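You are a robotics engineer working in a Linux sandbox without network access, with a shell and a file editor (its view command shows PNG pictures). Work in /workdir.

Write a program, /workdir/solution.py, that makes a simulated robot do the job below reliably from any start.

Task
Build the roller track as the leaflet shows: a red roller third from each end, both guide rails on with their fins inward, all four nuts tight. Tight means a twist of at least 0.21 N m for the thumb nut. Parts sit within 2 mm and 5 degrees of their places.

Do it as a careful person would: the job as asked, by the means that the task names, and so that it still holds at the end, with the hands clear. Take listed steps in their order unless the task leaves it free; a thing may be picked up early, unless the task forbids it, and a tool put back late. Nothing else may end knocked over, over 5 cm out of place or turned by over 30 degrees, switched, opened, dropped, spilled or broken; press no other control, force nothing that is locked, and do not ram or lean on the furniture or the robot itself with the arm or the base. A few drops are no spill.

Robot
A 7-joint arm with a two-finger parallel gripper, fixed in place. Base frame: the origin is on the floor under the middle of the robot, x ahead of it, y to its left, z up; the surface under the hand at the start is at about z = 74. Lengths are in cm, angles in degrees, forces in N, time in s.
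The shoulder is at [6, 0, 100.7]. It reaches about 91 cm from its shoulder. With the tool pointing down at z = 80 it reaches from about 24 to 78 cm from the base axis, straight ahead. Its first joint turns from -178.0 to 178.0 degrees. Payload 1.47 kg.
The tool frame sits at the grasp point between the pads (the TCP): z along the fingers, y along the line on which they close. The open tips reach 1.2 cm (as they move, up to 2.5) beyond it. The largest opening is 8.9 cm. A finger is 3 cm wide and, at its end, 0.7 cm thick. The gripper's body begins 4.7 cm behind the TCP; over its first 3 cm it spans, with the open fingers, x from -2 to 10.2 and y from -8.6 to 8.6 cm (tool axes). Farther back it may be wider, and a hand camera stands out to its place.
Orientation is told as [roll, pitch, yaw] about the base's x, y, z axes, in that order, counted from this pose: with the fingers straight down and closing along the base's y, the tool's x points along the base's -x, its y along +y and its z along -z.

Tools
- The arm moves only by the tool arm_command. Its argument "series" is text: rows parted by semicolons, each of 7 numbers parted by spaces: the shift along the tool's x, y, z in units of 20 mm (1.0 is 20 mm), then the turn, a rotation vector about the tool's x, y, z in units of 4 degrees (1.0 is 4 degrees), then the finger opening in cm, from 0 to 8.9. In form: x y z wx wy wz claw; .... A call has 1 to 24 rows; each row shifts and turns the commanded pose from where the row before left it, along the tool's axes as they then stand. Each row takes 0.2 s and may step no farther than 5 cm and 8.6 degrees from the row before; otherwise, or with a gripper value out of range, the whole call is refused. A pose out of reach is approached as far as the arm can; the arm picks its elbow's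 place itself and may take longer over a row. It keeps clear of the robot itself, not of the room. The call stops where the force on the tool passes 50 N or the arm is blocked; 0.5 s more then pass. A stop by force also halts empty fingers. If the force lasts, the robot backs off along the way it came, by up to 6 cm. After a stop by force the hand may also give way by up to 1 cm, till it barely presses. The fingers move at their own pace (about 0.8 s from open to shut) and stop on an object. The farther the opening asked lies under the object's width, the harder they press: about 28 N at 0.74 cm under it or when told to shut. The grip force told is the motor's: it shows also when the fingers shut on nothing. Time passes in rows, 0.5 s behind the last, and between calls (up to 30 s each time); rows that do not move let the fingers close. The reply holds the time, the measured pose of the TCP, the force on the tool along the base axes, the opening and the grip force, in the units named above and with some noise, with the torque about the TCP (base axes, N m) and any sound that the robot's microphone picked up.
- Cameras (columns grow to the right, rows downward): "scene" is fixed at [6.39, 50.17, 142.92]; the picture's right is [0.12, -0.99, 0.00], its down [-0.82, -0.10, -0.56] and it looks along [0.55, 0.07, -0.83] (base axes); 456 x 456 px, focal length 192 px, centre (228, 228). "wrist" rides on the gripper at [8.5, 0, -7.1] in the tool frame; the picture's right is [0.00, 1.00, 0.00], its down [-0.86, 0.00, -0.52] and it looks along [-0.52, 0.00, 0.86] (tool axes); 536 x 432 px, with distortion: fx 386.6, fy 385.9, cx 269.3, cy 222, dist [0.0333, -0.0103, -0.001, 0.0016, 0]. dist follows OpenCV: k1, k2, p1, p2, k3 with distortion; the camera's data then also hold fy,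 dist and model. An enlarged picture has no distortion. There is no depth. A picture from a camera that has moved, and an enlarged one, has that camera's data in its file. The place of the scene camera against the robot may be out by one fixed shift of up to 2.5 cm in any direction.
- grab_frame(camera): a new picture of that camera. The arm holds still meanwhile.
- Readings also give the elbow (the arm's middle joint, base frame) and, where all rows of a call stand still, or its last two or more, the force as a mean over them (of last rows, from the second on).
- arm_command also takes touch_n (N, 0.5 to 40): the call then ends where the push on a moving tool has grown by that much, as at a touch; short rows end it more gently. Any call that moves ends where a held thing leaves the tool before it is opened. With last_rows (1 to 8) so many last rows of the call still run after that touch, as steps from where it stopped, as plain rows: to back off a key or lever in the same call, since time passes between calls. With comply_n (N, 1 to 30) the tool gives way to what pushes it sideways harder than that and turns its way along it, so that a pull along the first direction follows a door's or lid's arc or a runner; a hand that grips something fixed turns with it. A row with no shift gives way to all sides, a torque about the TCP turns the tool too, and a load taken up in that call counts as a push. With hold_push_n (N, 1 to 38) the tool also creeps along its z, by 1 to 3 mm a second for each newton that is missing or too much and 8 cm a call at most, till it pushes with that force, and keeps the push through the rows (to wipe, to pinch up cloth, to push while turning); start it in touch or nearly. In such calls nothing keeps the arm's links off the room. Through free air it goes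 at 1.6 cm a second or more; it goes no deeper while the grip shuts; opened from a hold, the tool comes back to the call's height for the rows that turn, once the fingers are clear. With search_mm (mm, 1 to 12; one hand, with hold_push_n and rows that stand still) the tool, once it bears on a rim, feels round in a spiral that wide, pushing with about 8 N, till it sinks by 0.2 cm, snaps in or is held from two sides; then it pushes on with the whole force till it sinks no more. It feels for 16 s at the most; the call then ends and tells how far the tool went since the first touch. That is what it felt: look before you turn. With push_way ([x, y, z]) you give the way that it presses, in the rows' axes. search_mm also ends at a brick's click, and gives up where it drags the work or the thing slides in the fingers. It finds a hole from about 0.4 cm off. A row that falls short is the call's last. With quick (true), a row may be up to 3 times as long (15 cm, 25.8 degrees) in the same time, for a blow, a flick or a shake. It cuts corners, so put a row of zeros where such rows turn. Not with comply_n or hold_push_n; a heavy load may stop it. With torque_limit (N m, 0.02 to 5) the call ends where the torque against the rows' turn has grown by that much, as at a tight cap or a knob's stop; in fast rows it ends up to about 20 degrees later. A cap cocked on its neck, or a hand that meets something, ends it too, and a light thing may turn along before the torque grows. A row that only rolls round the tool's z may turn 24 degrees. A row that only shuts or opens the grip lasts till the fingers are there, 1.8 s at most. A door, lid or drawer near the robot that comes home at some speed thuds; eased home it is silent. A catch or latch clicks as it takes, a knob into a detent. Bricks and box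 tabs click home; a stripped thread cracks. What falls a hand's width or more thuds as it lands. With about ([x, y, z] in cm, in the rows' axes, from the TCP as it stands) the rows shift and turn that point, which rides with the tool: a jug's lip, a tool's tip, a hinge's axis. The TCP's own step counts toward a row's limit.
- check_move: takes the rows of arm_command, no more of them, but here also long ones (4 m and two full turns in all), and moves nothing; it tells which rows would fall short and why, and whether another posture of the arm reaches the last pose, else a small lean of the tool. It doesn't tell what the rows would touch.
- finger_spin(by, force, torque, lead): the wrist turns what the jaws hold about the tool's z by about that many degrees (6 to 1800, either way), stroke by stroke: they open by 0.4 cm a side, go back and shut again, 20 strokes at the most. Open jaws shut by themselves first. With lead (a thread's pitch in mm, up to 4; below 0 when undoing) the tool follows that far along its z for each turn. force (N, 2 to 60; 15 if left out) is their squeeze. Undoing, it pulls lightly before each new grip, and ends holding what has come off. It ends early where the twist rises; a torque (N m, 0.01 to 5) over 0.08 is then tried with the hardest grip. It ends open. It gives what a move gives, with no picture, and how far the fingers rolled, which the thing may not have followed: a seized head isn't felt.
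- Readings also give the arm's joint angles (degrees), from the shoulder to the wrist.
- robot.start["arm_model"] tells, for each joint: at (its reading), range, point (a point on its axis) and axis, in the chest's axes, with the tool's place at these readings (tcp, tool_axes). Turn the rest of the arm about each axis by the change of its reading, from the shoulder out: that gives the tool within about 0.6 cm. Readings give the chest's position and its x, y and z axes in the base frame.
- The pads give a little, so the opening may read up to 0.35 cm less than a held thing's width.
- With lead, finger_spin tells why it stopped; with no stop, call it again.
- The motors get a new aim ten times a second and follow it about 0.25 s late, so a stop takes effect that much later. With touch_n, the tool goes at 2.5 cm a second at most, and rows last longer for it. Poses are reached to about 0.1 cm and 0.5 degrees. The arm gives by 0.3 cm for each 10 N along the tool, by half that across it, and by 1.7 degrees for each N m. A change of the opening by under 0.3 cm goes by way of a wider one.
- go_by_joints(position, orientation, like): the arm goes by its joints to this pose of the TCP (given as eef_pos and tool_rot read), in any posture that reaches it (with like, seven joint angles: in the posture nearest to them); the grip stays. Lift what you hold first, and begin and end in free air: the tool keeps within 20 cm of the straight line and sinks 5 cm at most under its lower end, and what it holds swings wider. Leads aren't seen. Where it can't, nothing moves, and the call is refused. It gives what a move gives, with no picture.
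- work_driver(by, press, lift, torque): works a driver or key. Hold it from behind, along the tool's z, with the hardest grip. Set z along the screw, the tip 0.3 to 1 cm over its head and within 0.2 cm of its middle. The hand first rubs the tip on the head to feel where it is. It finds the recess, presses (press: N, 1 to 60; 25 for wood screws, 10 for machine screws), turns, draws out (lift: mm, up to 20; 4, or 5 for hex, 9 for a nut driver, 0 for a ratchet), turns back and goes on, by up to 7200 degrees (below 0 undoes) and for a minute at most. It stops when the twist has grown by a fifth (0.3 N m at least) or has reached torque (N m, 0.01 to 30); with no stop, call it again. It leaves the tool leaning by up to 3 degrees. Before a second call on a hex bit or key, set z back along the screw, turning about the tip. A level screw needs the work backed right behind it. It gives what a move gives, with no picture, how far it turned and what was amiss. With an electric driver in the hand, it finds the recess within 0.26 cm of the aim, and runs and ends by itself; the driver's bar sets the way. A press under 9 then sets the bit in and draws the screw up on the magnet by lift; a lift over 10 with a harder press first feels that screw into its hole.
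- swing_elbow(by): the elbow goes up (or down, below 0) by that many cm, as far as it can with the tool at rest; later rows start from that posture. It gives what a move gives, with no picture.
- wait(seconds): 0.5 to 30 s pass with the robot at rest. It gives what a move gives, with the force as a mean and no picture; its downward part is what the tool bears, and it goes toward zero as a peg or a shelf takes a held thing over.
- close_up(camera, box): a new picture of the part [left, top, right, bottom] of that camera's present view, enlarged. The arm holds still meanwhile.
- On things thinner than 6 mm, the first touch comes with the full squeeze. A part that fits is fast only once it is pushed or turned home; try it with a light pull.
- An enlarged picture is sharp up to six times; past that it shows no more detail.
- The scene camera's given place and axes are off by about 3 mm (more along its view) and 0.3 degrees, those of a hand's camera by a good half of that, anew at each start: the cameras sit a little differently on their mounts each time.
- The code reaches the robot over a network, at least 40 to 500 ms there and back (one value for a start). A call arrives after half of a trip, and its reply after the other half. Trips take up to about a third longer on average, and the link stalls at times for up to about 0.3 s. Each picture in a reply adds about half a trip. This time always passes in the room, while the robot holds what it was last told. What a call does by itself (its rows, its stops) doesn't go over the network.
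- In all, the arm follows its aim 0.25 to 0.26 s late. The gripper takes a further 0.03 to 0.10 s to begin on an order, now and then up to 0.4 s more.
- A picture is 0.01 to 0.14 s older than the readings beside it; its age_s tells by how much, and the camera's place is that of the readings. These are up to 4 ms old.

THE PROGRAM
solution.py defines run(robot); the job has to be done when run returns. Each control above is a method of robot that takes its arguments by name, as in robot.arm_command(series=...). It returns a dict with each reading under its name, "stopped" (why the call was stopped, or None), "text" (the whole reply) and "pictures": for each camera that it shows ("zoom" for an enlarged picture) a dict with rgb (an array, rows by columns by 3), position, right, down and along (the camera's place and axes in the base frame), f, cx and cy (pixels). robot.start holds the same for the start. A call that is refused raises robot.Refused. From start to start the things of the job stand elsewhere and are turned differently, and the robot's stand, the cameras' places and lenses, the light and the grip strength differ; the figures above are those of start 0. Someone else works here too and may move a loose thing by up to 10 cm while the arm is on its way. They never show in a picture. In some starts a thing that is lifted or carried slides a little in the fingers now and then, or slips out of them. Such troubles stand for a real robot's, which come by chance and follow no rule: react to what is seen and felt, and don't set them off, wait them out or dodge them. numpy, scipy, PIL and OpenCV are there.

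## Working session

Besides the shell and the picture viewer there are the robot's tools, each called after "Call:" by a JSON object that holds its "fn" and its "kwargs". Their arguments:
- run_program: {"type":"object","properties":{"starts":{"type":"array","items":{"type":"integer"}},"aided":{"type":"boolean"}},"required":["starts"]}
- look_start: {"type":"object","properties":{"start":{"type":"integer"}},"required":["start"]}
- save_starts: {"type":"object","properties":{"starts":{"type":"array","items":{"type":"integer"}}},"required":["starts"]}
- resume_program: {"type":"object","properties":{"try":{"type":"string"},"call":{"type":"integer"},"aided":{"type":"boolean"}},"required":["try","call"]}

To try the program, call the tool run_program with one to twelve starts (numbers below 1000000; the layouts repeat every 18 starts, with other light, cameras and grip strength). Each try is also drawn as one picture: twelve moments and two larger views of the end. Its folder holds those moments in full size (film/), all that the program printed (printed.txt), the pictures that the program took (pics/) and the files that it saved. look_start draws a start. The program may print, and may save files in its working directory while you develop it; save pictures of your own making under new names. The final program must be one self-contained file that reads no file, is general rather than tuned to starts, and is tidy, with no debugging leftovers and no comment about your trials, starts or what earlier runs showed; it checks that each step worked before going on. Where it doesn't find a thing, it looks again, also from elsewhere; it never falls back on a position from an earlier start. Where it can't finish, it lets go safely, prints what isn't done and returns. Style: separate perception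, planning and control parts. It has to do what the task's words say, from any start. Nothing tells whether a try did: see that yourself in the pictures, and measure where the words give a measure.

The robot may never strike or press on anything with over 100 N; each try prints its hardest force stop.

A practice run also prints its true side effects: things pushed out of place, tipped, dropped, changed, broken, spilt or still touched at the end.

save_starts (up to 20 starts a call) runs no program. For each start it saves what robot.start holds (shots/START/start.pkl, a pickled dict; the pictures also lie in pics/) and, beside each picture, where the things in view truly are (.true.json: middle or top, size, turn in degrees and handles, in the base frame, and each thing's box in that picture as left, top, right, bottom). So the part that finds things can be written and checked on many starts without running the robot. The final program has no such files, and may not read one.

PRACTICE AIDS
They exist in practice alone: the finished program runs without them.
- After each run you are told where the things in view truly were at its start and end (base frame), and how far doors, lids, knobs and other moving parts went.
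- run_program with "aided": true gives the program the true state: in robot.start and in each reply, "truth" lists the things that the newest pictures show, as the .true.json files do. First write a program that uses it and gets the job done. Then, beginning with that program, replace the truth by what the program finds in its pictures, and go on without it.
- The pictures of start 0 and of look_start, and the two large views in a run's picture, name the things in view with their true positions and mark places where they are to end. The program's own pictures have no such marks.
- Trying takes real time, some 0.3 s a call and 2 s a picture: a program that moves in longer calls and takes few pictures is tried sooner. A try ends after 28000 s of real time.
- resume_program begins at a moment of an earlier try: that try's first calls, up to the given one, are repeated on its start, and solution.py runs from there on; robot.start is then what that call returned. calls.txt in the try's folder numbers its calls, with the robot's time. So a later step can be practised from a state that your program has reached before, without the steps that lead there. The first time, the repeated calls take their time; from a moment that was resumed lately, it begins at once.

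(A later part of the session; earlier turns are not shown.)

View /workdir/dev/v.png

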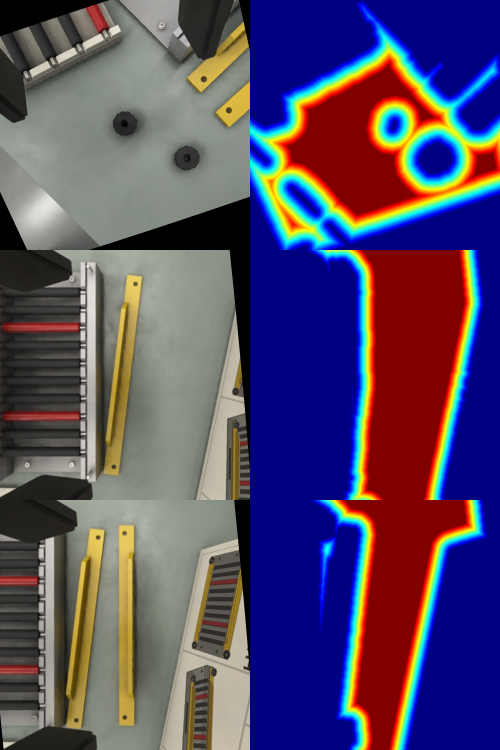

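```bash
cd /workdir/dev; ls; wc -l src/*.py; cat build.sh; cat src/p1_base.py
```

```text
ba0.py
build.sh
c2.npy
common.py
devfoot.py
ed.py
feat_b.npy
feat_n.npy
frames.pkl
geo.py
lib0.py
m_scene0.png
m_scene1.png
m_wrist0.png
m_wrist1.png
mm.py
mont.py
o1.txt
o2.txt
ortho0.py
src
survey
t1.py
t_cal.py
t_dim.py
t_feat.py
t_find.py
t_frame.py
t_hand.py
t_parts.py
t_plan.py
t_scene.py
t_show.py
v.png
x_cal.py
x_m.py
x_nut.py
x_q.py
  186 src/p1_base.py
  269 src/p2_percep.py
  394 src/p2b_parts.py
  305 src/p3_plan.py
  113 src/p4_control.py
  330 src/p5_job.py
 1597 total
#!/bin/bash
# build.sh [experiment file] : core + experiment + recorder
cd /workdir/dev
cat src/p*.py $1 devfoot.py > ../solution.py && python3 -m py_compile ../solution.py
"""Builds the roller track: red rollers, black rollers, guide rails, thumb nuts.

Lengths are in cm, angles in degrees, forces in N.  A pose is a 4 x 4 matrix.
Every part has its own axes: x along its length, z up.
"""
from collections import namedtuple
from functools import lru_cache
from itertools import product

import cv2
import numpy as np
from scipy import fft
from scipy.spatial.transform import Rotation

# =============================================================================
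# Dimensions
# =============================================================================

BENCH_Z = 74.0                     # first guess; measured along with the frame

# Frame: origin on the bench under its middle.
FRAME_HALF_LENGTH = 15.8
FRAME_TOP = 3.6
FRAME_FLOOR = 0.4
COMB_INNER, COMB_OUTER = 5.8, 6.5
WALL_INNER, WALL_OUTER = 6.75, 8.0
SLOT_X = (np.arange(10) - 4.5) * 2.6
SLOT_HALF_MOUTH = 0.64
RED_SLOTS = (2, 7)
SEAT_Z = 2.8                       # axis of a roller that lies in its slots
STUD_X, STUD_Y, STUD_TOP = 14.5, 7.3, 5.0

# Roller: origin in its middle.
ROLLER_RADIUS = 0.7
ROLLER_HALF_BODY = 5.65
ROLLER_HALF_LENGTH = 6.45
ROLLER_CHAMFER = 0.15
PIN_RADIUS = 0.3
REST_Z = 1.6                       # axis of a roller that lies in a rest

# Rail: origin on the underside, midway between the holes; the fin is at +y.
RAIL_HALF_LENGTH = 15.8
RAIL_BACK, RAIL_FRONT = -0.9, 1.5
RAIL_THICKNESS = 0.45
RAIL_HOLE_RADIUS = 0.36
FIN_Y, FIN_THICKNESS = 1.1, 0.7
FIN_FACES = (FIN_Y - FIN_THICKNESS / 2, FIN_Y + FIN_THICKNESS / 2)
FIN_TOP = 2.3
FIN_HALF_FOOT, FIN_HALF_TOP = 11.45, 9.9

# Thumb nut: a knurled head on a collar; origin in the middle of the collar's underside.
NUT_RADIUS = 1.4
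NUT_HEIGHT = 1.4
NUT_HOLE_RADIUS = 0.34
COLLAR_RADIUS, COLLAR_HEIGHT = 0.8, 0.52
THREAD_PITCH_MM = 1.0

# Leaflet: a leaning board; origin in the middle of its foot, y towards its back.
LEAFLET_HALF_WIDTH, LEAFLET_HEIGHT, LEAFLET_LEAN = 21.0, 30.0, 27.0

# Hand.
OPEN = 8.9
FINGER_HALF_WIDTH = 1.5
FINGER_THICKNESS = 0.7
TIP = 2.5                          # how far nearly shut fingers reach past the TCP
HAND_DOWN = np.diag([-1.0, 1.0, -1.0])


# =============================================================================
# Geometry
# =============================================================================

def pose(position=(0, 0, 0), rotation=np.eye(3)):
    matrix = np.eye(4)
    matrix[:3, :3], matrix[:3, 3] = rotation, position
    return matrix


def turn(axis, degrees):
    return Rotation.from_euler(axis, degrees, degrees=True).as_matrix()


def flat_pose(x, y, z, yaw):
    return pose((x, y, z), turn("z", yaw))


def small_pose(vector):
    """The pose of a shift (three numbers) and a rotation vector (three more)."""
    return pose(vector[:3], Rotation.from_rotvec(vector[3:], degrees=True).as_matrix())


def shifted(matrix, shift):
    """The pose moved along the base's axes."""
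    return pose(shift) @ matrix


def raised(matrix, height):
    return shifted(matrix, (0, 0, height))


def apply(matrix, points):
    return np.asarray(points, float) @ matrix[:3, :3].T + matrix[:3, 3]


def inverse(matrix):
    return pose(-matrix[:3, :3].T @ matrix[:3, 3], matrix[:3, :3].T)


def rotation_vector(rotation):
    return Rotation.from_matrix(rotation).as_rotvec(degrees=True)


def between(a, b, share):
    """The pose that lies that share of the way from a to b."""
    spin = share * rotation_vector(a[:3, :3].T @ b[:3, :3])
    return shifted(a @ small_pose(np.r_[0, 0, 0, spin]), share * (b[:3, 3] - a[:3, 3]))


def heading(vector):
    return np.degrees(np.arctan2(vector[1], vector[0]))


def wrap(degrees, period=360.0):
    return (degrees + period / 2) % period - period / 2


def spacing(a, b):
    """The level distance between two poses."""
    return np.linalg.norm(a[:2, 3] - b[:2, 3])


def box(xs, ys, zs):
    return np.array([(x, y, z) for x in xs for y in ys for z in zs], float)


def ring(radius, count=48):
    angles = np.arange(count) * 2 * np.pi / count
    return radius * np.c_[np.cos(angles), np.sin(angles)]


def turned(profile, axis):
    """Points on a solid of revolution, given (place along the axis, radius) pairs."""
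    return np.vstack([np.insert(ring(radius, 32), axis, place, axis=1) for place, radius in profile])


def tilt(matrix):
    """How far the pose's z axis is from upright."""
    return np.degrees(np.arccos(np.clip(matrix[2, 2], -1, 1)))


class Block:
    """A placed box, grown all round by `rounding`."""

    def __init__(self, placement, xs, ys, zs, rounding=0.0):
        self.low, self.high = np.sort([xs, ys, zs], axis=1).T
        self.local, self.rounding = inverse(placement), rounding

    def distance(self, points):
        local = apply(self.local, points)
        beyond = np.maximum(self.low - local, local - self.high)
        return np.linalg.norm(np.maximum(beyond, 0), axis=-1) + np.minimum(beyond.max(axis=-1), 0) - self.rounding

    def hides(self, points, eye):
        local = apply(self.local, points)
        way = apply(self.local, eye) - local + 1e-9
        first, last = (self.low - local) / way, (self.high - local) / way
        return np.minimum(first, last).max(axis=-1).clip(0.005) < np.maximum(first, last).min(axis=-1).clip(None, 1)


PADS = pose((0, 0, TIP - 0.6))      # where the fingers bear on what they hold, in the tool's axes


def tip_reach(gap):
    """How far the fingertips reach past the TCP at this opening."""
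    return np.interp(gap, [0, 3.6, 5.0, 7.0, OPEN], [TIP, TIP - 0.03, 2.3, 1.85, 1.23])


def finger_solids(gap):
    """Convex pieces that enclose both fingers, in the tool's axes."""
    tip, solids = tip_reach(gap), []
    for side in (-1, 1):
        face = side * gap / 2
        solids += [box((-FINGER_HALF_WIDTH, FINGER_HALF_WIDTH), (face, face + side * FINGER_THICKNESS), (tip, tip - 3.9)),
                   box((-0.9, 0.9), (face + side * 0.3, face + side * 1.4), (tip - 1.3, tip - 4.5)),
                   box((-1.2, 1.2), (face + side * 0.3, face + side * 2.0), (tip - 3.4, tip - 5.5))]
    return solids
```

```bash
cd /workdir/dev; cat src/p4_control.py src/p5_job.py
```

```text
# =============================================================================
# Control
# =============================================================================

class Setback(Exception):
    """A step did not work out; another attempt may."""


class Arm:
    """Moves the hand between poses in the base frame and takes pictures."""

    def __init__(self, robot):
        self.robot = robot
        self.opening = OPEN
        self.correction = np.eye(4)
        self._read(robot.start)
        self.aim = self.tool.copy()
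        self.mount = inverse(self.tool) @ camera_pose(robot.start["pictures"]["wrist"])

    def _read(self, reply):
        self.tool = pose(reply["eef_pos"], turn("xyz", reply["tool_rot"]) @ HAND_DOWN)
        self.gap, self.joints = reply["finger_gap"], reply["joint angles"]
        self.stopped = reply["stopped"]

    def _track(self, reply, aim):
        """Keeps the commanded pose, which the robot does not report, in step with the readings."""
        self._read(reply)
        miss = inverse(aim) @ self.tool
        arrived = not self.stopped and np.linalg.norm(miss[:3, 3]) < 0.8 \
            and np.linalg.norm(rotation_vector(miss[:3, :3])) < 2.0
        self.aim = aim if arrived else self.tool.copy()
        return arrived

    def _rows(self, start, goal, step):
        """Rows along the straight line, each with the pose that it leads to."""
        shift = goal[:3, 3] - start[:3, 3]
        spin = rotation_vector(start[:3, :3].T @ goal[:3, :3])
        count = int(np.ceil(max(np.linalg.norm(shift) / step, np.linalg.norm(spin) / 8.0, 1e-6)))
        rows, here = [], start
        for _ in range(count):
            move = np.r_[here[:3, :3].T @ shift, spin] / count
            here = here @ small_pose(move)
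            rows.append((np.r_[move[:3] / 2, move[3:] / 4, self.opening], here))
        return rows

    def move(self, *goals, opening=None, step=4.0, rest=0, **options):
        """Goes straight from goal to goal, then rests for so many rows; tells whether it got there."""
        if opening is not None:
            self.opening = opening
        rows, here = [], self.aim
        for goal in goals:
            rows += self._rows(here, goal, step)
            here = goal
        rows += self._rows(here, here, step) * rest
        for first in range(0, len(rows), 24):
            batch = rows[first:first + 24]
            series = "; ".join(" ".join(f"{number:.5f}" for number in row) for row, _ in batch)
            if not self._track(self.robot.arm_command(series=series, **options), batch[-1][1]):
                return False
        return True

    def settle(self, goal, points=((0, 0, 0),), tolerance=0.05):
        """Goes to the goal and corrects the aim till these points of the tool are level with their places."""
        arrived = self.move(goal, step=2.0, rest=1)
        for attempt in range(8):
            misses = apply(goal, points) - apply(self.tool, points)
            if not arrived or np.linalg.norm(misses[:, :2], axis=1).max() < tolerance * (1 + attempt / 8):
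                break
            spin = rotation_vector(self.tool[:3, :3].T @ goal[:3, :3])
            arrived = self.move(shifted(self.aim, 0.6 * (goal[:3, 3] - self.tool[:3, 3]))
                                @ small_pose(np.r_[0, 0, 0, 0.6 * spin * (np.abs(spin) > 0.12)]), rest=1)
        return arrived

    def lower(self, depth, push, step=0.15):
        """Goes down by that much, or till it pushes that hard; tells whether it touched."""
        return not self.move(raised(self.aim, -depth), step=step, touch_n=push)

    def rise(self, height, step=2.0):
        return self.move(raised(self.aim, height), step=step)

    def slide(self, shift, push):
        """Moves along a surface while pressing on it."""
        self.move(shifted(self.aim, shift), step=0.25, hold_push_n=push)
        self.aim = self.tool.copy()

    def grip(self, opening):
        self.move(self.aim, opening=opening)

    def wait(self, seconds=0.5):
        self._read(self.robot.wait(seconds=seconds))

    def holds(self, kind):
        return self.opening == 0 and abs(self.gap - kind.width) < 0.3

    def screw(self, torque, by=1800):
        """Turns what is between the fingers for a while; tells how far."""
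        reply = self.robot.finger_spin(by=by, torque=torque, lead=THREAD_PITCH_MM)
        self._read(reply)
        self.aim, self.opening = self.tool.copy(), max(self.gap, 2 * NUT_RADIUS + 0.8)
        return reply.get("fingers rolled", 0)

    def swing(self, goal):
        """Goes to the goal by the joints, with the elbow up."""
        angles = Rotation.from_matrix(goal[:3, :3] @ HAND_DOWN).as_euler("xyz", degrees=True)
        posture = upright_posture(bearing(goal[:3, 3]))
        return self._track(self.robot.go_by_joints(position=goal[:3, 3].tolist(), orientation=angles.tolist(),
                                                   like=posture), goal)

    def look(self):
        picture = self.robot.grab_frame(camera="wrist")["pictures"]["wrist"]
        return View(picture, camera_pose(picture) @ self.correction, self.tool, self.gap)


# =============================================================================
# The job
# =============================================================================

ATTEMPTS = 8                       # for each place
TIGHTENING_TORQUE = 0.32           # N m; 0.21 is the least that counts as tight


class Job:
    """Fills the places one by one, checking each step by sight or touch."""

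    def __init__(self, robot):
        self.robot, self.arm = robot, Arm(robot)
        self.scene, self.stages = None, []
        self.load = None           # the part in the hand, where it was taken from
        self.held = None           # its pose in the tool's axes
        self.failed = []           # grasps that did not work

    def build(self):
        self.locate_frame()
        self.survey()
        for stage in self.stages:
            for _ in range(3):
                for place in self.vacancies(stage):
                    self.fill(place)
                self.review()
                if not self.vacancies(stage):
                    break
            else:
                raise Setback("parts do not stay in their places")

    def vacancies(self, last):
        """The places that are still to fill, up to the end of that stage."""
        count = [stage is last for stage in self.stages].index(True) + 1
        return [place for stage in self.stages[:count] for place in stage if not self.scene.has(place)]

    def fill(self, place):
        for attempt in range(ATTEMPTS):
            try:
                REC.note('=====', place.name, attempt)  #DEV
                self.fetch(place)
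                (self.seat_roller if place.kind in ROLLERS else self.seat_rail if place.kind is RAIL else self.seat_nut)(place)
                self.confirm(place)
                return
            except Setback as setback:
                print(f"{place.name}: {setback}")
                REC.note('SETBACK', str(setback))  #DEV
                self.clear_hand()
        raise Setback(f"gave up on the {place.name}")

    # ---- Moving and looking

    def travel(self, goal, step=4.0):
        if not self.arm.move(*route(self.arm.aim, goal, self.arm.gap, self.scene), step=step, rest=2):
            self.check_load()
            raise Setback("the hand did not get where it was sent")

    def raise_elbow(self):
        """Brings the elbow back up if it has wandered to one side."""
        if abs(self.arm.joints[2]) > 40:
            above = overview(self.scene.frame, self.arm.mount)
            self.travel(above)
            self.arm.swing(above)

    def look(self, goal=None):
        if goal is not None:
            self.arm.opening = OPEN
            self.travel(goal)
        view = self.arm.look()
        view.screens = self.scene.screens()
        return view

    def take_in(self, view):
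        """Updates the scene with what the view shows of the parts that are still needed."""
        self.scene.update(view, dict.fromkeys(place.kind for place in self.vacancies(self.stages[-1])))

    def locate_frame(self):
        """Sweeps the bench till the frame is in view, then measures it and the camera's mount from several sides."""
        arm, start = self.arm, bearing(self.arm.tool[:3, 3])
        for azimuth in sorted(range(-90, 121, 30), key=lambda azimuth: abs(azimuth - start)):
            arm.swing(survey_pose(azimuth))
            arm.wait()
            frame = find_frame(arm.look())
            if frame is None:
                continue
            self.scene = Scene(frame)
            views = [self.look(tool) for tool in frame_viewpoints(frame, arm.mount)]
            for view in views:
                view.screens = []
            frame, correction, fit = fit_frame(views, frame, (10, 5, 2, 1.5), 0.25)
            REC.note('frame', frame[:3, 3], heading(frame[:, 0]), fit.values, fit.support)  #DEV
            if fit.support > 0.7:
                self.scene, self.stages, arm.correction = Scene(frame), places(frame), correction
                _pk.dump((frame, correction), open('cal.pkl', 'wb'))  #DEV
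                return
        raise Setback("the frame is not to be seen")

    def survey(self):
        views = [self.look(tool) for tool in lookouts(self.scene.frame)[:3]]
        self.scene.leaflet = find_leaflet(views, self.scene.frame)
        for view in views:
            view.screens = self.scene.screens()
            self.take_in(view)
        REC.note('leaflet', None if self.scene.leaflet is None else self.scene.leaflet[:3, 3], [(p.kind.name, p.pose[:3, 3].round(1).tolist(), round(p.shown, 2)) for p in self.scene.parts])  #DEV

    def review(self):
        """Looks the work over, and counts as vacant what is not seen in its place."""
        view = self.look(overview(self.scene.frame, self.arm.mount))
        for place in list(self.scene.filled):
            if not seen_in_place(place, view) and not seen_in_place(place, self.look_at(place)):
                self.scene.vacate(place)

    def look_at(self, thing, swing=0):
        kind = thing.kind
        return self.look(viewpoint(apply(thing.pose, kind.centre), kind.viewing_distance, self.arm.mount, self.scene,
                                   swing=swing))

    def find(self, place):
        """A loose part for the place, with a fresh close view of it."""
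        elsewhere = iter(lookouts(self.scene.frame))
        while True:
            hint = choose_part(place, self.scene, self.failed)
            if hint is None:
                lookout = next(elsewhere, None)
                if lookout is None:
                    raise Setback(f"no loose {place.kind.name} is to be seen")
                self.take_in(self.look(lookout))
                continue
            view = self.look_at(hint)
            self.scene.forget(hint)
            known = list(self.scene.parts)
            self.take_in(view)
            fresh = [part for part in self.scene.loose(place.kind) if not any(part is old for old in known)]
            REC.note('hint', hint.pose[:3, 3], hint.shown, [(p.pose[:3, 3].round(1).tolist(), round(p.shown, 2)) for p in fresh])  #DEV
            part = min(fresh, key=lambda part: spacing(part.pose, hint.pose), default=None)
            if part is not None and spacing(part.pose, hint.pose) < 1.5:
                return part, view

    # ---- Taking hold

    def fetch(self, place):
        """Ends with a part for the place in the hand, clear above the work."""
        for _ in range(5):
            self.raise_elbow()
            part, view = self.find(place)
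            grasp = self.plan_grasp(part, view)
            if grasp is None:
                self.drag(part)
                continue
            closer = self.look(hover(grasp.tool, self.scene))
            part = self.scene.replace(part, refit(part, [view, closer], self.scene.bench))
            if not still_there(part, closer):
                REC.note('moved')  #DEV
                self.scene.forget(part)
                self.take_in(closer)
                continue
            grasp = self.plan_grasp(part, view)
            if grasp is None:
                continue
            if part.kind is NUT and lean_of(grasp.tool) > 4:
                self.bring_nearer(part, grasp, view)
                continue
            return self.pick(part, grasp)
        raise Setback("could not get hold of the part")

    def plan_grasp(self, part, view):
        bare = free_bench(view, part, self.scene.bench) if part.pose[2, 3] < self.scene.bench + 0.3 else None
        return choose_grasp(part, self.scene, self.scene.obstacles(but=part), bare, self.failed)

    def pick(self, part, grasp):
        arm = self.arm
        REC.note('grasp', grasp.tool[:3, 3], 'tw', twist(grasp.tool), 'lean', lean_of(grasp.tool), grasp.opening, grasp.cost)  #DEV
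        self.failed.append(grasp.tool)
        arm.opening = grasp.opening
        self.travel(hover(grasp.tool, self.scene))
        arm.settle(raised(grasp.tool, 2.0), tolerance=0.07 if part.kind is NUT else 0.12)
        if arm.lower(arm.tool[2, 3] - grasp.tool[2, 3], 4, step=0.4) and arm.tool[2, 3] - grasp.tool[2, 3] > 0.25:
            raise Setback("the fingers met something on the way down")
        arm.grip(0)
        if not arm.holds(part.kind):
            raise Setback("the fingers did not close on the part")
        self.scene.forget(part)
        self.load, self.held = part, squared_up(part.kind, inverse(arm.tool) @ part.pose)
        arm.move(hover(grasp.tool, self.scene), step=1.5)
        self.check_load()
        self.failed.pop()

    def check_load(self):
        if self.load is not None and not self.arm.holds(self.load.kind):
            self.load = None
            raise Setback("the part slipped out of the fingers")

    def drag(self, part):
        """Slides a part that lies too close to something out into the open."""
        arm, drag = self.arm, choose_drag(part, self.scene)
        if drag is None:
            self.failed.append(part.pose)
            raise Setback("there is no room for the fingers")
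        REC.note('drag', drag.tool[:3, 3], drag.shift)  #DEV
        arm.opening = 0
        self.travel(hover(drag.tool, self.scene))
        arm.settle(raised(drag.tool, 2.0), tolerance=0.1)
        if arm.lower(2.4, 3, step=0.2) and arm.tool[2, 3] - drag.tool[2, 3] < 0.3:
            arm.slide(drag.shift, 6)
            self.scene.replace(part, shifted(part.pose, drag.shift))
        arm.move(hover(arm.aim, self.scene), step=1.5)

    def bring_nearer(self, part, grasp, view):
        """Takes a nut with the hand leaning, and puts it down where the hand can take it upright."""
        spot = choose_resting_place(part, grasp, self.scene, free_bench(view, part, self.scene.bench))
        if spot is None:
            view = self.look(survey_pose(bearing(part.pose[:3, 3]), 56, 35))
            spot = choose_resting_place(part, grasp, self.scene, free_bench(view, part, self.scene.bench))
        if spot is None:
            self.failed.append(grasp.tool)
            raise Setback("there is no free spot for the nut")
        self.pick(part, grasp)
        self.put_down(spot @ inverse(grasp.tool) @ part.pose)

    # ---- Putting down

    def approach(self, place, height, points, tolerance):
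        """Brings the load that high over the place, by where the camera shows it in the fingers."""
        arm = self.arm
        self.travel(hover(placing_pose(place, self.held, arm.tool), self.scene), step=3.0)
        self.check_load()
        held = fit_held(place.kind, arm.look(), self.held)
        if held is None:
            raise Setback("the part is not where it should be in the fingers")
        self.held = held
        goal = placing_pose(place, held, arm.tool)
        arm.settle(raised(goal, height), apply(held, points), tolerance)
        self.check_load()
        REC.note('miss', apply(inverse(place.pose), apply(arm.tool @ held, points)))  #DEV

    def height_over(self, place):
        return (self.arm.tool @ self.held)[2, 3] - place.pose[2, 3]

    def let_go(self, play):
        self.arm.grip(self.load.kind.width + 2 * play)
        self.load = None
        self.arm.move(hover(self.arm.aim, self.scene), step=1.5)

    def put_down(self, placement):
        """Leaves the load lying loose at that pose."""
        arm, tool = self.arm, placement @ inverse(self.held)
        self.travel(hover(tool, self.scene), step=3.0)
        arm.settle(raised(tool, 1.5), tolerance=0.1)
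        arm.lower(2.0, 3)
        self.check_load()
        self.scene.parts.append(self.load._replace(pose=placement))
        self.let_go(0.3)

    def press_home(self, place, slack):
        """Lowers the load, a little harder each time that it catches on an edge; tells whether it went home."""
        for push in (4, 7, 7):
            self.arm.lower(self.height_over(place) + 0.3, push)
            self.check_load()
            REC.note('height', self.height_over(place), apply(inverse(place.pose), apply(self.arm.tool @ self.held, place.kind.ends))[[0, -1]])  #DEV
            if self.height_over(place) < slack:
                return True
        self.arm.rise(2)
        return False

    def seat_roller(self, place):
        for _ in range(3):
            self.approach(place, 1.4, place.kind.ends, 0.08)
            if self.press_home(place, 0.35):
                return self.let_go(0.25)
        raise Setback("the roller does not go into its slots")

    def seat_rail(self, place):
        for _ in range(3):
            self.approach(place, 1.9, box((-STUD_X, STUD_X), (0,), (0,)), 0.07)
            if self.press_home(place, 0.45):
                return self.let_go(0.4)
        raise Setback("the rail does not go over its studs")

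    def seat_nut(self, place):
        arm = self.arm
        self.approach(place, 1.3, [(0, 0, 0)], 0.05)
        arm.lower(self.height_over(place) - 0.4, 3, step=0.1)
        self.check_load()
        REC.note('height', self.height_over(place), apply(inverse(place.pose), (arm.tool @ self.held)[:3, 3]))  #DEV
        arm.look()  #DEV
        self.load = None
        self.tighten(place)

    def tighten(self, place):
        arm = self.arm
        for _ in range(5):
            arm.screw(TIGHTENING_TORQUE)
            arm.look()  #DEV
            if arm.stopped and "torque asked" in arm.stopped:
                break
            if arm.stopped:
                raise Setback(f"turning the nut ended early: {arm.stopped}")
            arm.move(pose((*place.pose[:2, 3], arm.tool[2, 3]), hand_rotation(heading(arm.tool[:3, 0]))))
        else:
            raise Setback("the nut does not get tight")
        arm.move(hover(arm.aim, self.scene), step=1.5)

    def confirm(self, place):
        self.arm.grip(OPEN)
        if not seen_in_place(place, self.look()) and not seen_in_place(place, self.look_at(place)):
            raise Setback("the part is not seen in its place")
        self.scene.filled.append(place)

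    def clear_hand(self):
        """Puts back what the hand holds, and lifts it clear."""
        arm = self.arm
        if self.load is not None and arm.holds(self.load.kind):
            self.put_down(self.load.pose)
        elif arm.tool[2, 3] < self.scene.bench + SAFE_HEIGHT - 0.5:
            if arm.opening == 0:
                arm.grip(min(OPEN, arm.gap + 0.6))
            arm.move(hover(arm.aim, self.scene), step=1.5)
        self.load = None


def run(robot):
    job = Job(robot)
    try:
        job.build()
    except Setback as setback:
        print(f"Stopped: {setback}")
    left = job.vacancies(job.stages[-1]) if job.stages else None
    print("The roller track is built." if left == [] else "Not done: " + (", ".join(place.name for place in left) if left else "everything"))
```

```bash
cd /workdir/dev; cat x_nut.py; cat devfoot.py; cat common.py; cat ed.py
```

```text
def run(robot):
    job=Job(robot); arm=job.arm
    job.locate_frame(); job.survey()
    job.stages=[job.stages[3]]
    def where(tag,place): REC.note(tag,apply(inverse(place.pose),(arm.tool@job.held)[:3,3]))
    def touch(place,off):
        arm.settle(raised(placing_pose(place._replace(pose=place.pose@pose(off)),job.held,arm.tool),1.2),[job.held[:3,3]],0.05)
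        where('over',place)
        for push in (3,7):
            arm.lower(job.height_over(place)-0.3,push,step=0.1); where('touch',place)
    for k,place in enumerate(job.stages[0]):
        for attempt in range(2):
            try:
                REC.note('=====',place.name,attempt)
                job.fetch(place)
                if k==2:
                    arm.lower(8,3,step=.4); arm.grip(3.9); arm.settle(arm.tool@pose((0.3,0,0))); arm.grip(0); job.held=pose((-.3,0,0))@job.held; arm.rise(7)
                job.approach(place,1.3,[(0,0,0)],0.05)
                if k==0:
                    for off in ((.12,0,0),(-.2,0,0),(0,.28,0)): touch(place,off); arm.rise(0.5)
                if k==1:
                    touch(place,(0.2,-0.25,0))
                    r=robot.arm_command(series='0 0 0 0 0 0 0; 0 0 0 0 0 0 0',hold_push_n=8,search_mm=5); REC.note(r['text'].split('chest axes')[1][40:].replace('\n',' ')); arm._read(r); arm.aim=arm.tool.copy(); where('searched',place)
                    if job.height_over(place)>0.82: arm.rise(.5); touch(place,(0,0,0))
                else: touch(place,(0,0,0))
                arm.look()
                if job.height_over(place)>0.85: arm.rise(2); raise Setback('not in')
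                job.load=None
                if k in (0,3):
                    arm.grip(4.0); arm.wait(1); arm.look()
                    arm.move(pose((*place.pose[:2,3],arm.tool[2,3]),hand_rotation(heading(arm.tool[:3,0]))))
                if k:
                    arm.screw(.32,400); arm.look()
                    arm.move(hover(arm.aim,job.scene)); arm.grip(OPEN); seen_in_place(place,job.look()); job.scene.filled.append(place); break
                job.tighten(place); arm.move(raised(arm.aim,-6),step=1.5)
                for t in (0.25,0.45,0.7):
                    r=robot.finger_spin(by=200,torque=t,lead=1.0); print(t,r['text'].split('chest axes')[1][55:].replace('\n',' ')); arm._read(r); arm.aim=arm.tool.copy()
                arm.move(hover(arm.aim,job.scene))
                job.confirm(place); break
            except Setback as e:
                print(place.name,e); REC.note('SETBACK',str(e)); job.clear_hand()
    job.review()


# ---- development recorder ----
import pickle as _pk, time as _time
class _Rec:
    def __init__(s,robot):
        s.r=robot; s.start=robot.start; s.Refused=robot.Refused; s.n=0; s.log=open('log.txt','w'); s.last=robot.start; s.pics=[]
    def note(s,*a):
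        print('#',*[np.round(x,3).tolist() if isinstance(x,(np.ndarray,float)) else x for x in a],file=s.log,flush=True)
    def __getattr__(s,name):
        f=getattr(s.r,name)
        def g(**k):
            s.n+=1
            try: r=f(**k)
            except s.Refused as e:
                print(s.n,name,'REFUSED',e,file=s.log,flush=True); raise
            kk={a:b for a,b in k.items() if a!='series'}
            if 'eef_pos' in r:
                s.last={a:b for a,b in r.items() if a not in('truth','pictures')}
                extra={a:b for a,b in r.items() if a not in ('truth','pictures','text','t','eef_pos','tool_rot','force','ft_torque','finger_gap','finger_force','joint angles','elbow','chest position','chest axes','stopped',"joints allow a turn about the tool's z of") and not a.startswith('stopped in')}
                print(s.n,name[:6],len(k.get('series','').split(';')),kk or '','t',r['t'],r['eef_pos'],r['tool_rot'],'F',r['force'],'T',r['ft_torque'],'g',r['finger_gap'],r['finger_force'],'J',[round(x) for x in r['joint angles']],(r['stopped'] or '')[:90],extra or '',file=s.log,flush=True)
            else: print(s.n,name,kk,'' if r.get('pictures') else r['text'],file=s.log,flush=True)
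            for p in r.get('pictures',{}).values():
                _pk.dump(dict(pic=p,read=s.last,n=s.n),open('p%04d.pkl'%s.n,'wb'))
            return r
        return g
_run=run
def run(robot):
    global REC
    REC=_Rec(robot); np.set_printoptions(suppress=True,linewidth=200)
    _run(REC)
import pickle,sys,glob,time,json
exec(''.join(open(f).read() for f in sorted(glob.glob('/workdir/dev/src/p*.py'))))
def mkview(s):
    r=s['read']; tool=pose(r['eef_pos'],Rotation.from_euler('xyz',r['tool_rot'],degrees=True).as_matrix()@HAND_DOWN)
    return View(s['pic'],camera_pose(s['pic']),tool,r['finger_gap'])
def survey(i): return [mkview(s) for s in pickle.load(open(f'/workdir/dev/survey/{i}.pkl','rb'))]
def truth(i):
    T={}
    for s in pickle.load(open(f'/workdir/dev/survey/{i}.pkl','rb')):
        for t in s['truth']: T[(t['name'],tuple(t['centre']))]=t
    return list(T.values())
def draw(view,pts,sc=1,im=None,col=(255,0,255),camera=None):
    if im is None: im=cv2.resize(np.uint8(view.rgb[:,:,::-1]),None,fx=sc,fy=sc,interpolation=cv2.INTER_CUBIC)
    for u,v in (view.project(pts,camera)+.5)*sc-.5:
        if 0<=u<im.shape[1]-1 and 0<=v<im.shape[0]-1: im[int(round(v)),int(round(u))]=col
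    return im
def tile(ims,cols,out='/workdir/dev/v.png'):
    H=max(i.shape[0] for i in ims);W=max(i.shape[1] for i in ims)
    M=np.zeros(((len(ims)+cols-1)//cols*H,cols*W,3),np.uint8)
    for k,i in enumerate(ims): M[k//cols*H:k//cols*H+i.shape[0],k%cols*W:k%cols*W+i.shape[1]]=i
    cv2.imwrite(out,M)
np.set_printoptions(suppress=True,linewidth=200)
def pics(run): return [pickle.load(open(f,'rb')) for f in sorted(glob.glob(f'/workdir/runs/{run}/p0*.pkl'))]
class _R:
    def note(s,*a):
        if getattr(s,'on',True): print('#',*[np.round(x,3).tolist() if isinstance(x,(np.ndarray,float)) else x for x in a])
REC=_R()
class Run:
    def __init__(s,run):
        s.dir=f'/workdir/runs/{run}'; s.frame,s.corr=pickle.load(open(s.dir+'/cal.pkl','rb')); s.scene=Scene(s.frame)
    def view(s,n):
        v=mkview(pickle.load(open(f'{s.dir}/p{n:04d}.pkl','rb'))); v.camera=v.camera@s.corr; v.screens=s.scene.screens(); return v
def overlay(v,kind,p,sc=2,im=None):
    pts=apply(p,kind.edges(v,p).points); return draw(v,pts[v.shows(pts)],sc,im)
def sub(p,*pairs):
    p='/workdir/dev/src/'+p; s=open(p).read()
    for a,b in zip(pairs[::2],pairs[1::2]):
        assert s.count(a)==1,(p,a,s.count(a)); s=s.replace(a,b)
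    open(p,'w').write(s)
def cut(p,start,end,new):
    p='/workdir/dev/src/'+p; s=open(p).read()
    assert s.count(start)==1,(start,s.count(start)); i=s.index(start); j=s.index(end,i+1) if end else len(s)
    open(p,'w').write(s[:i]+new+s[j:])
```

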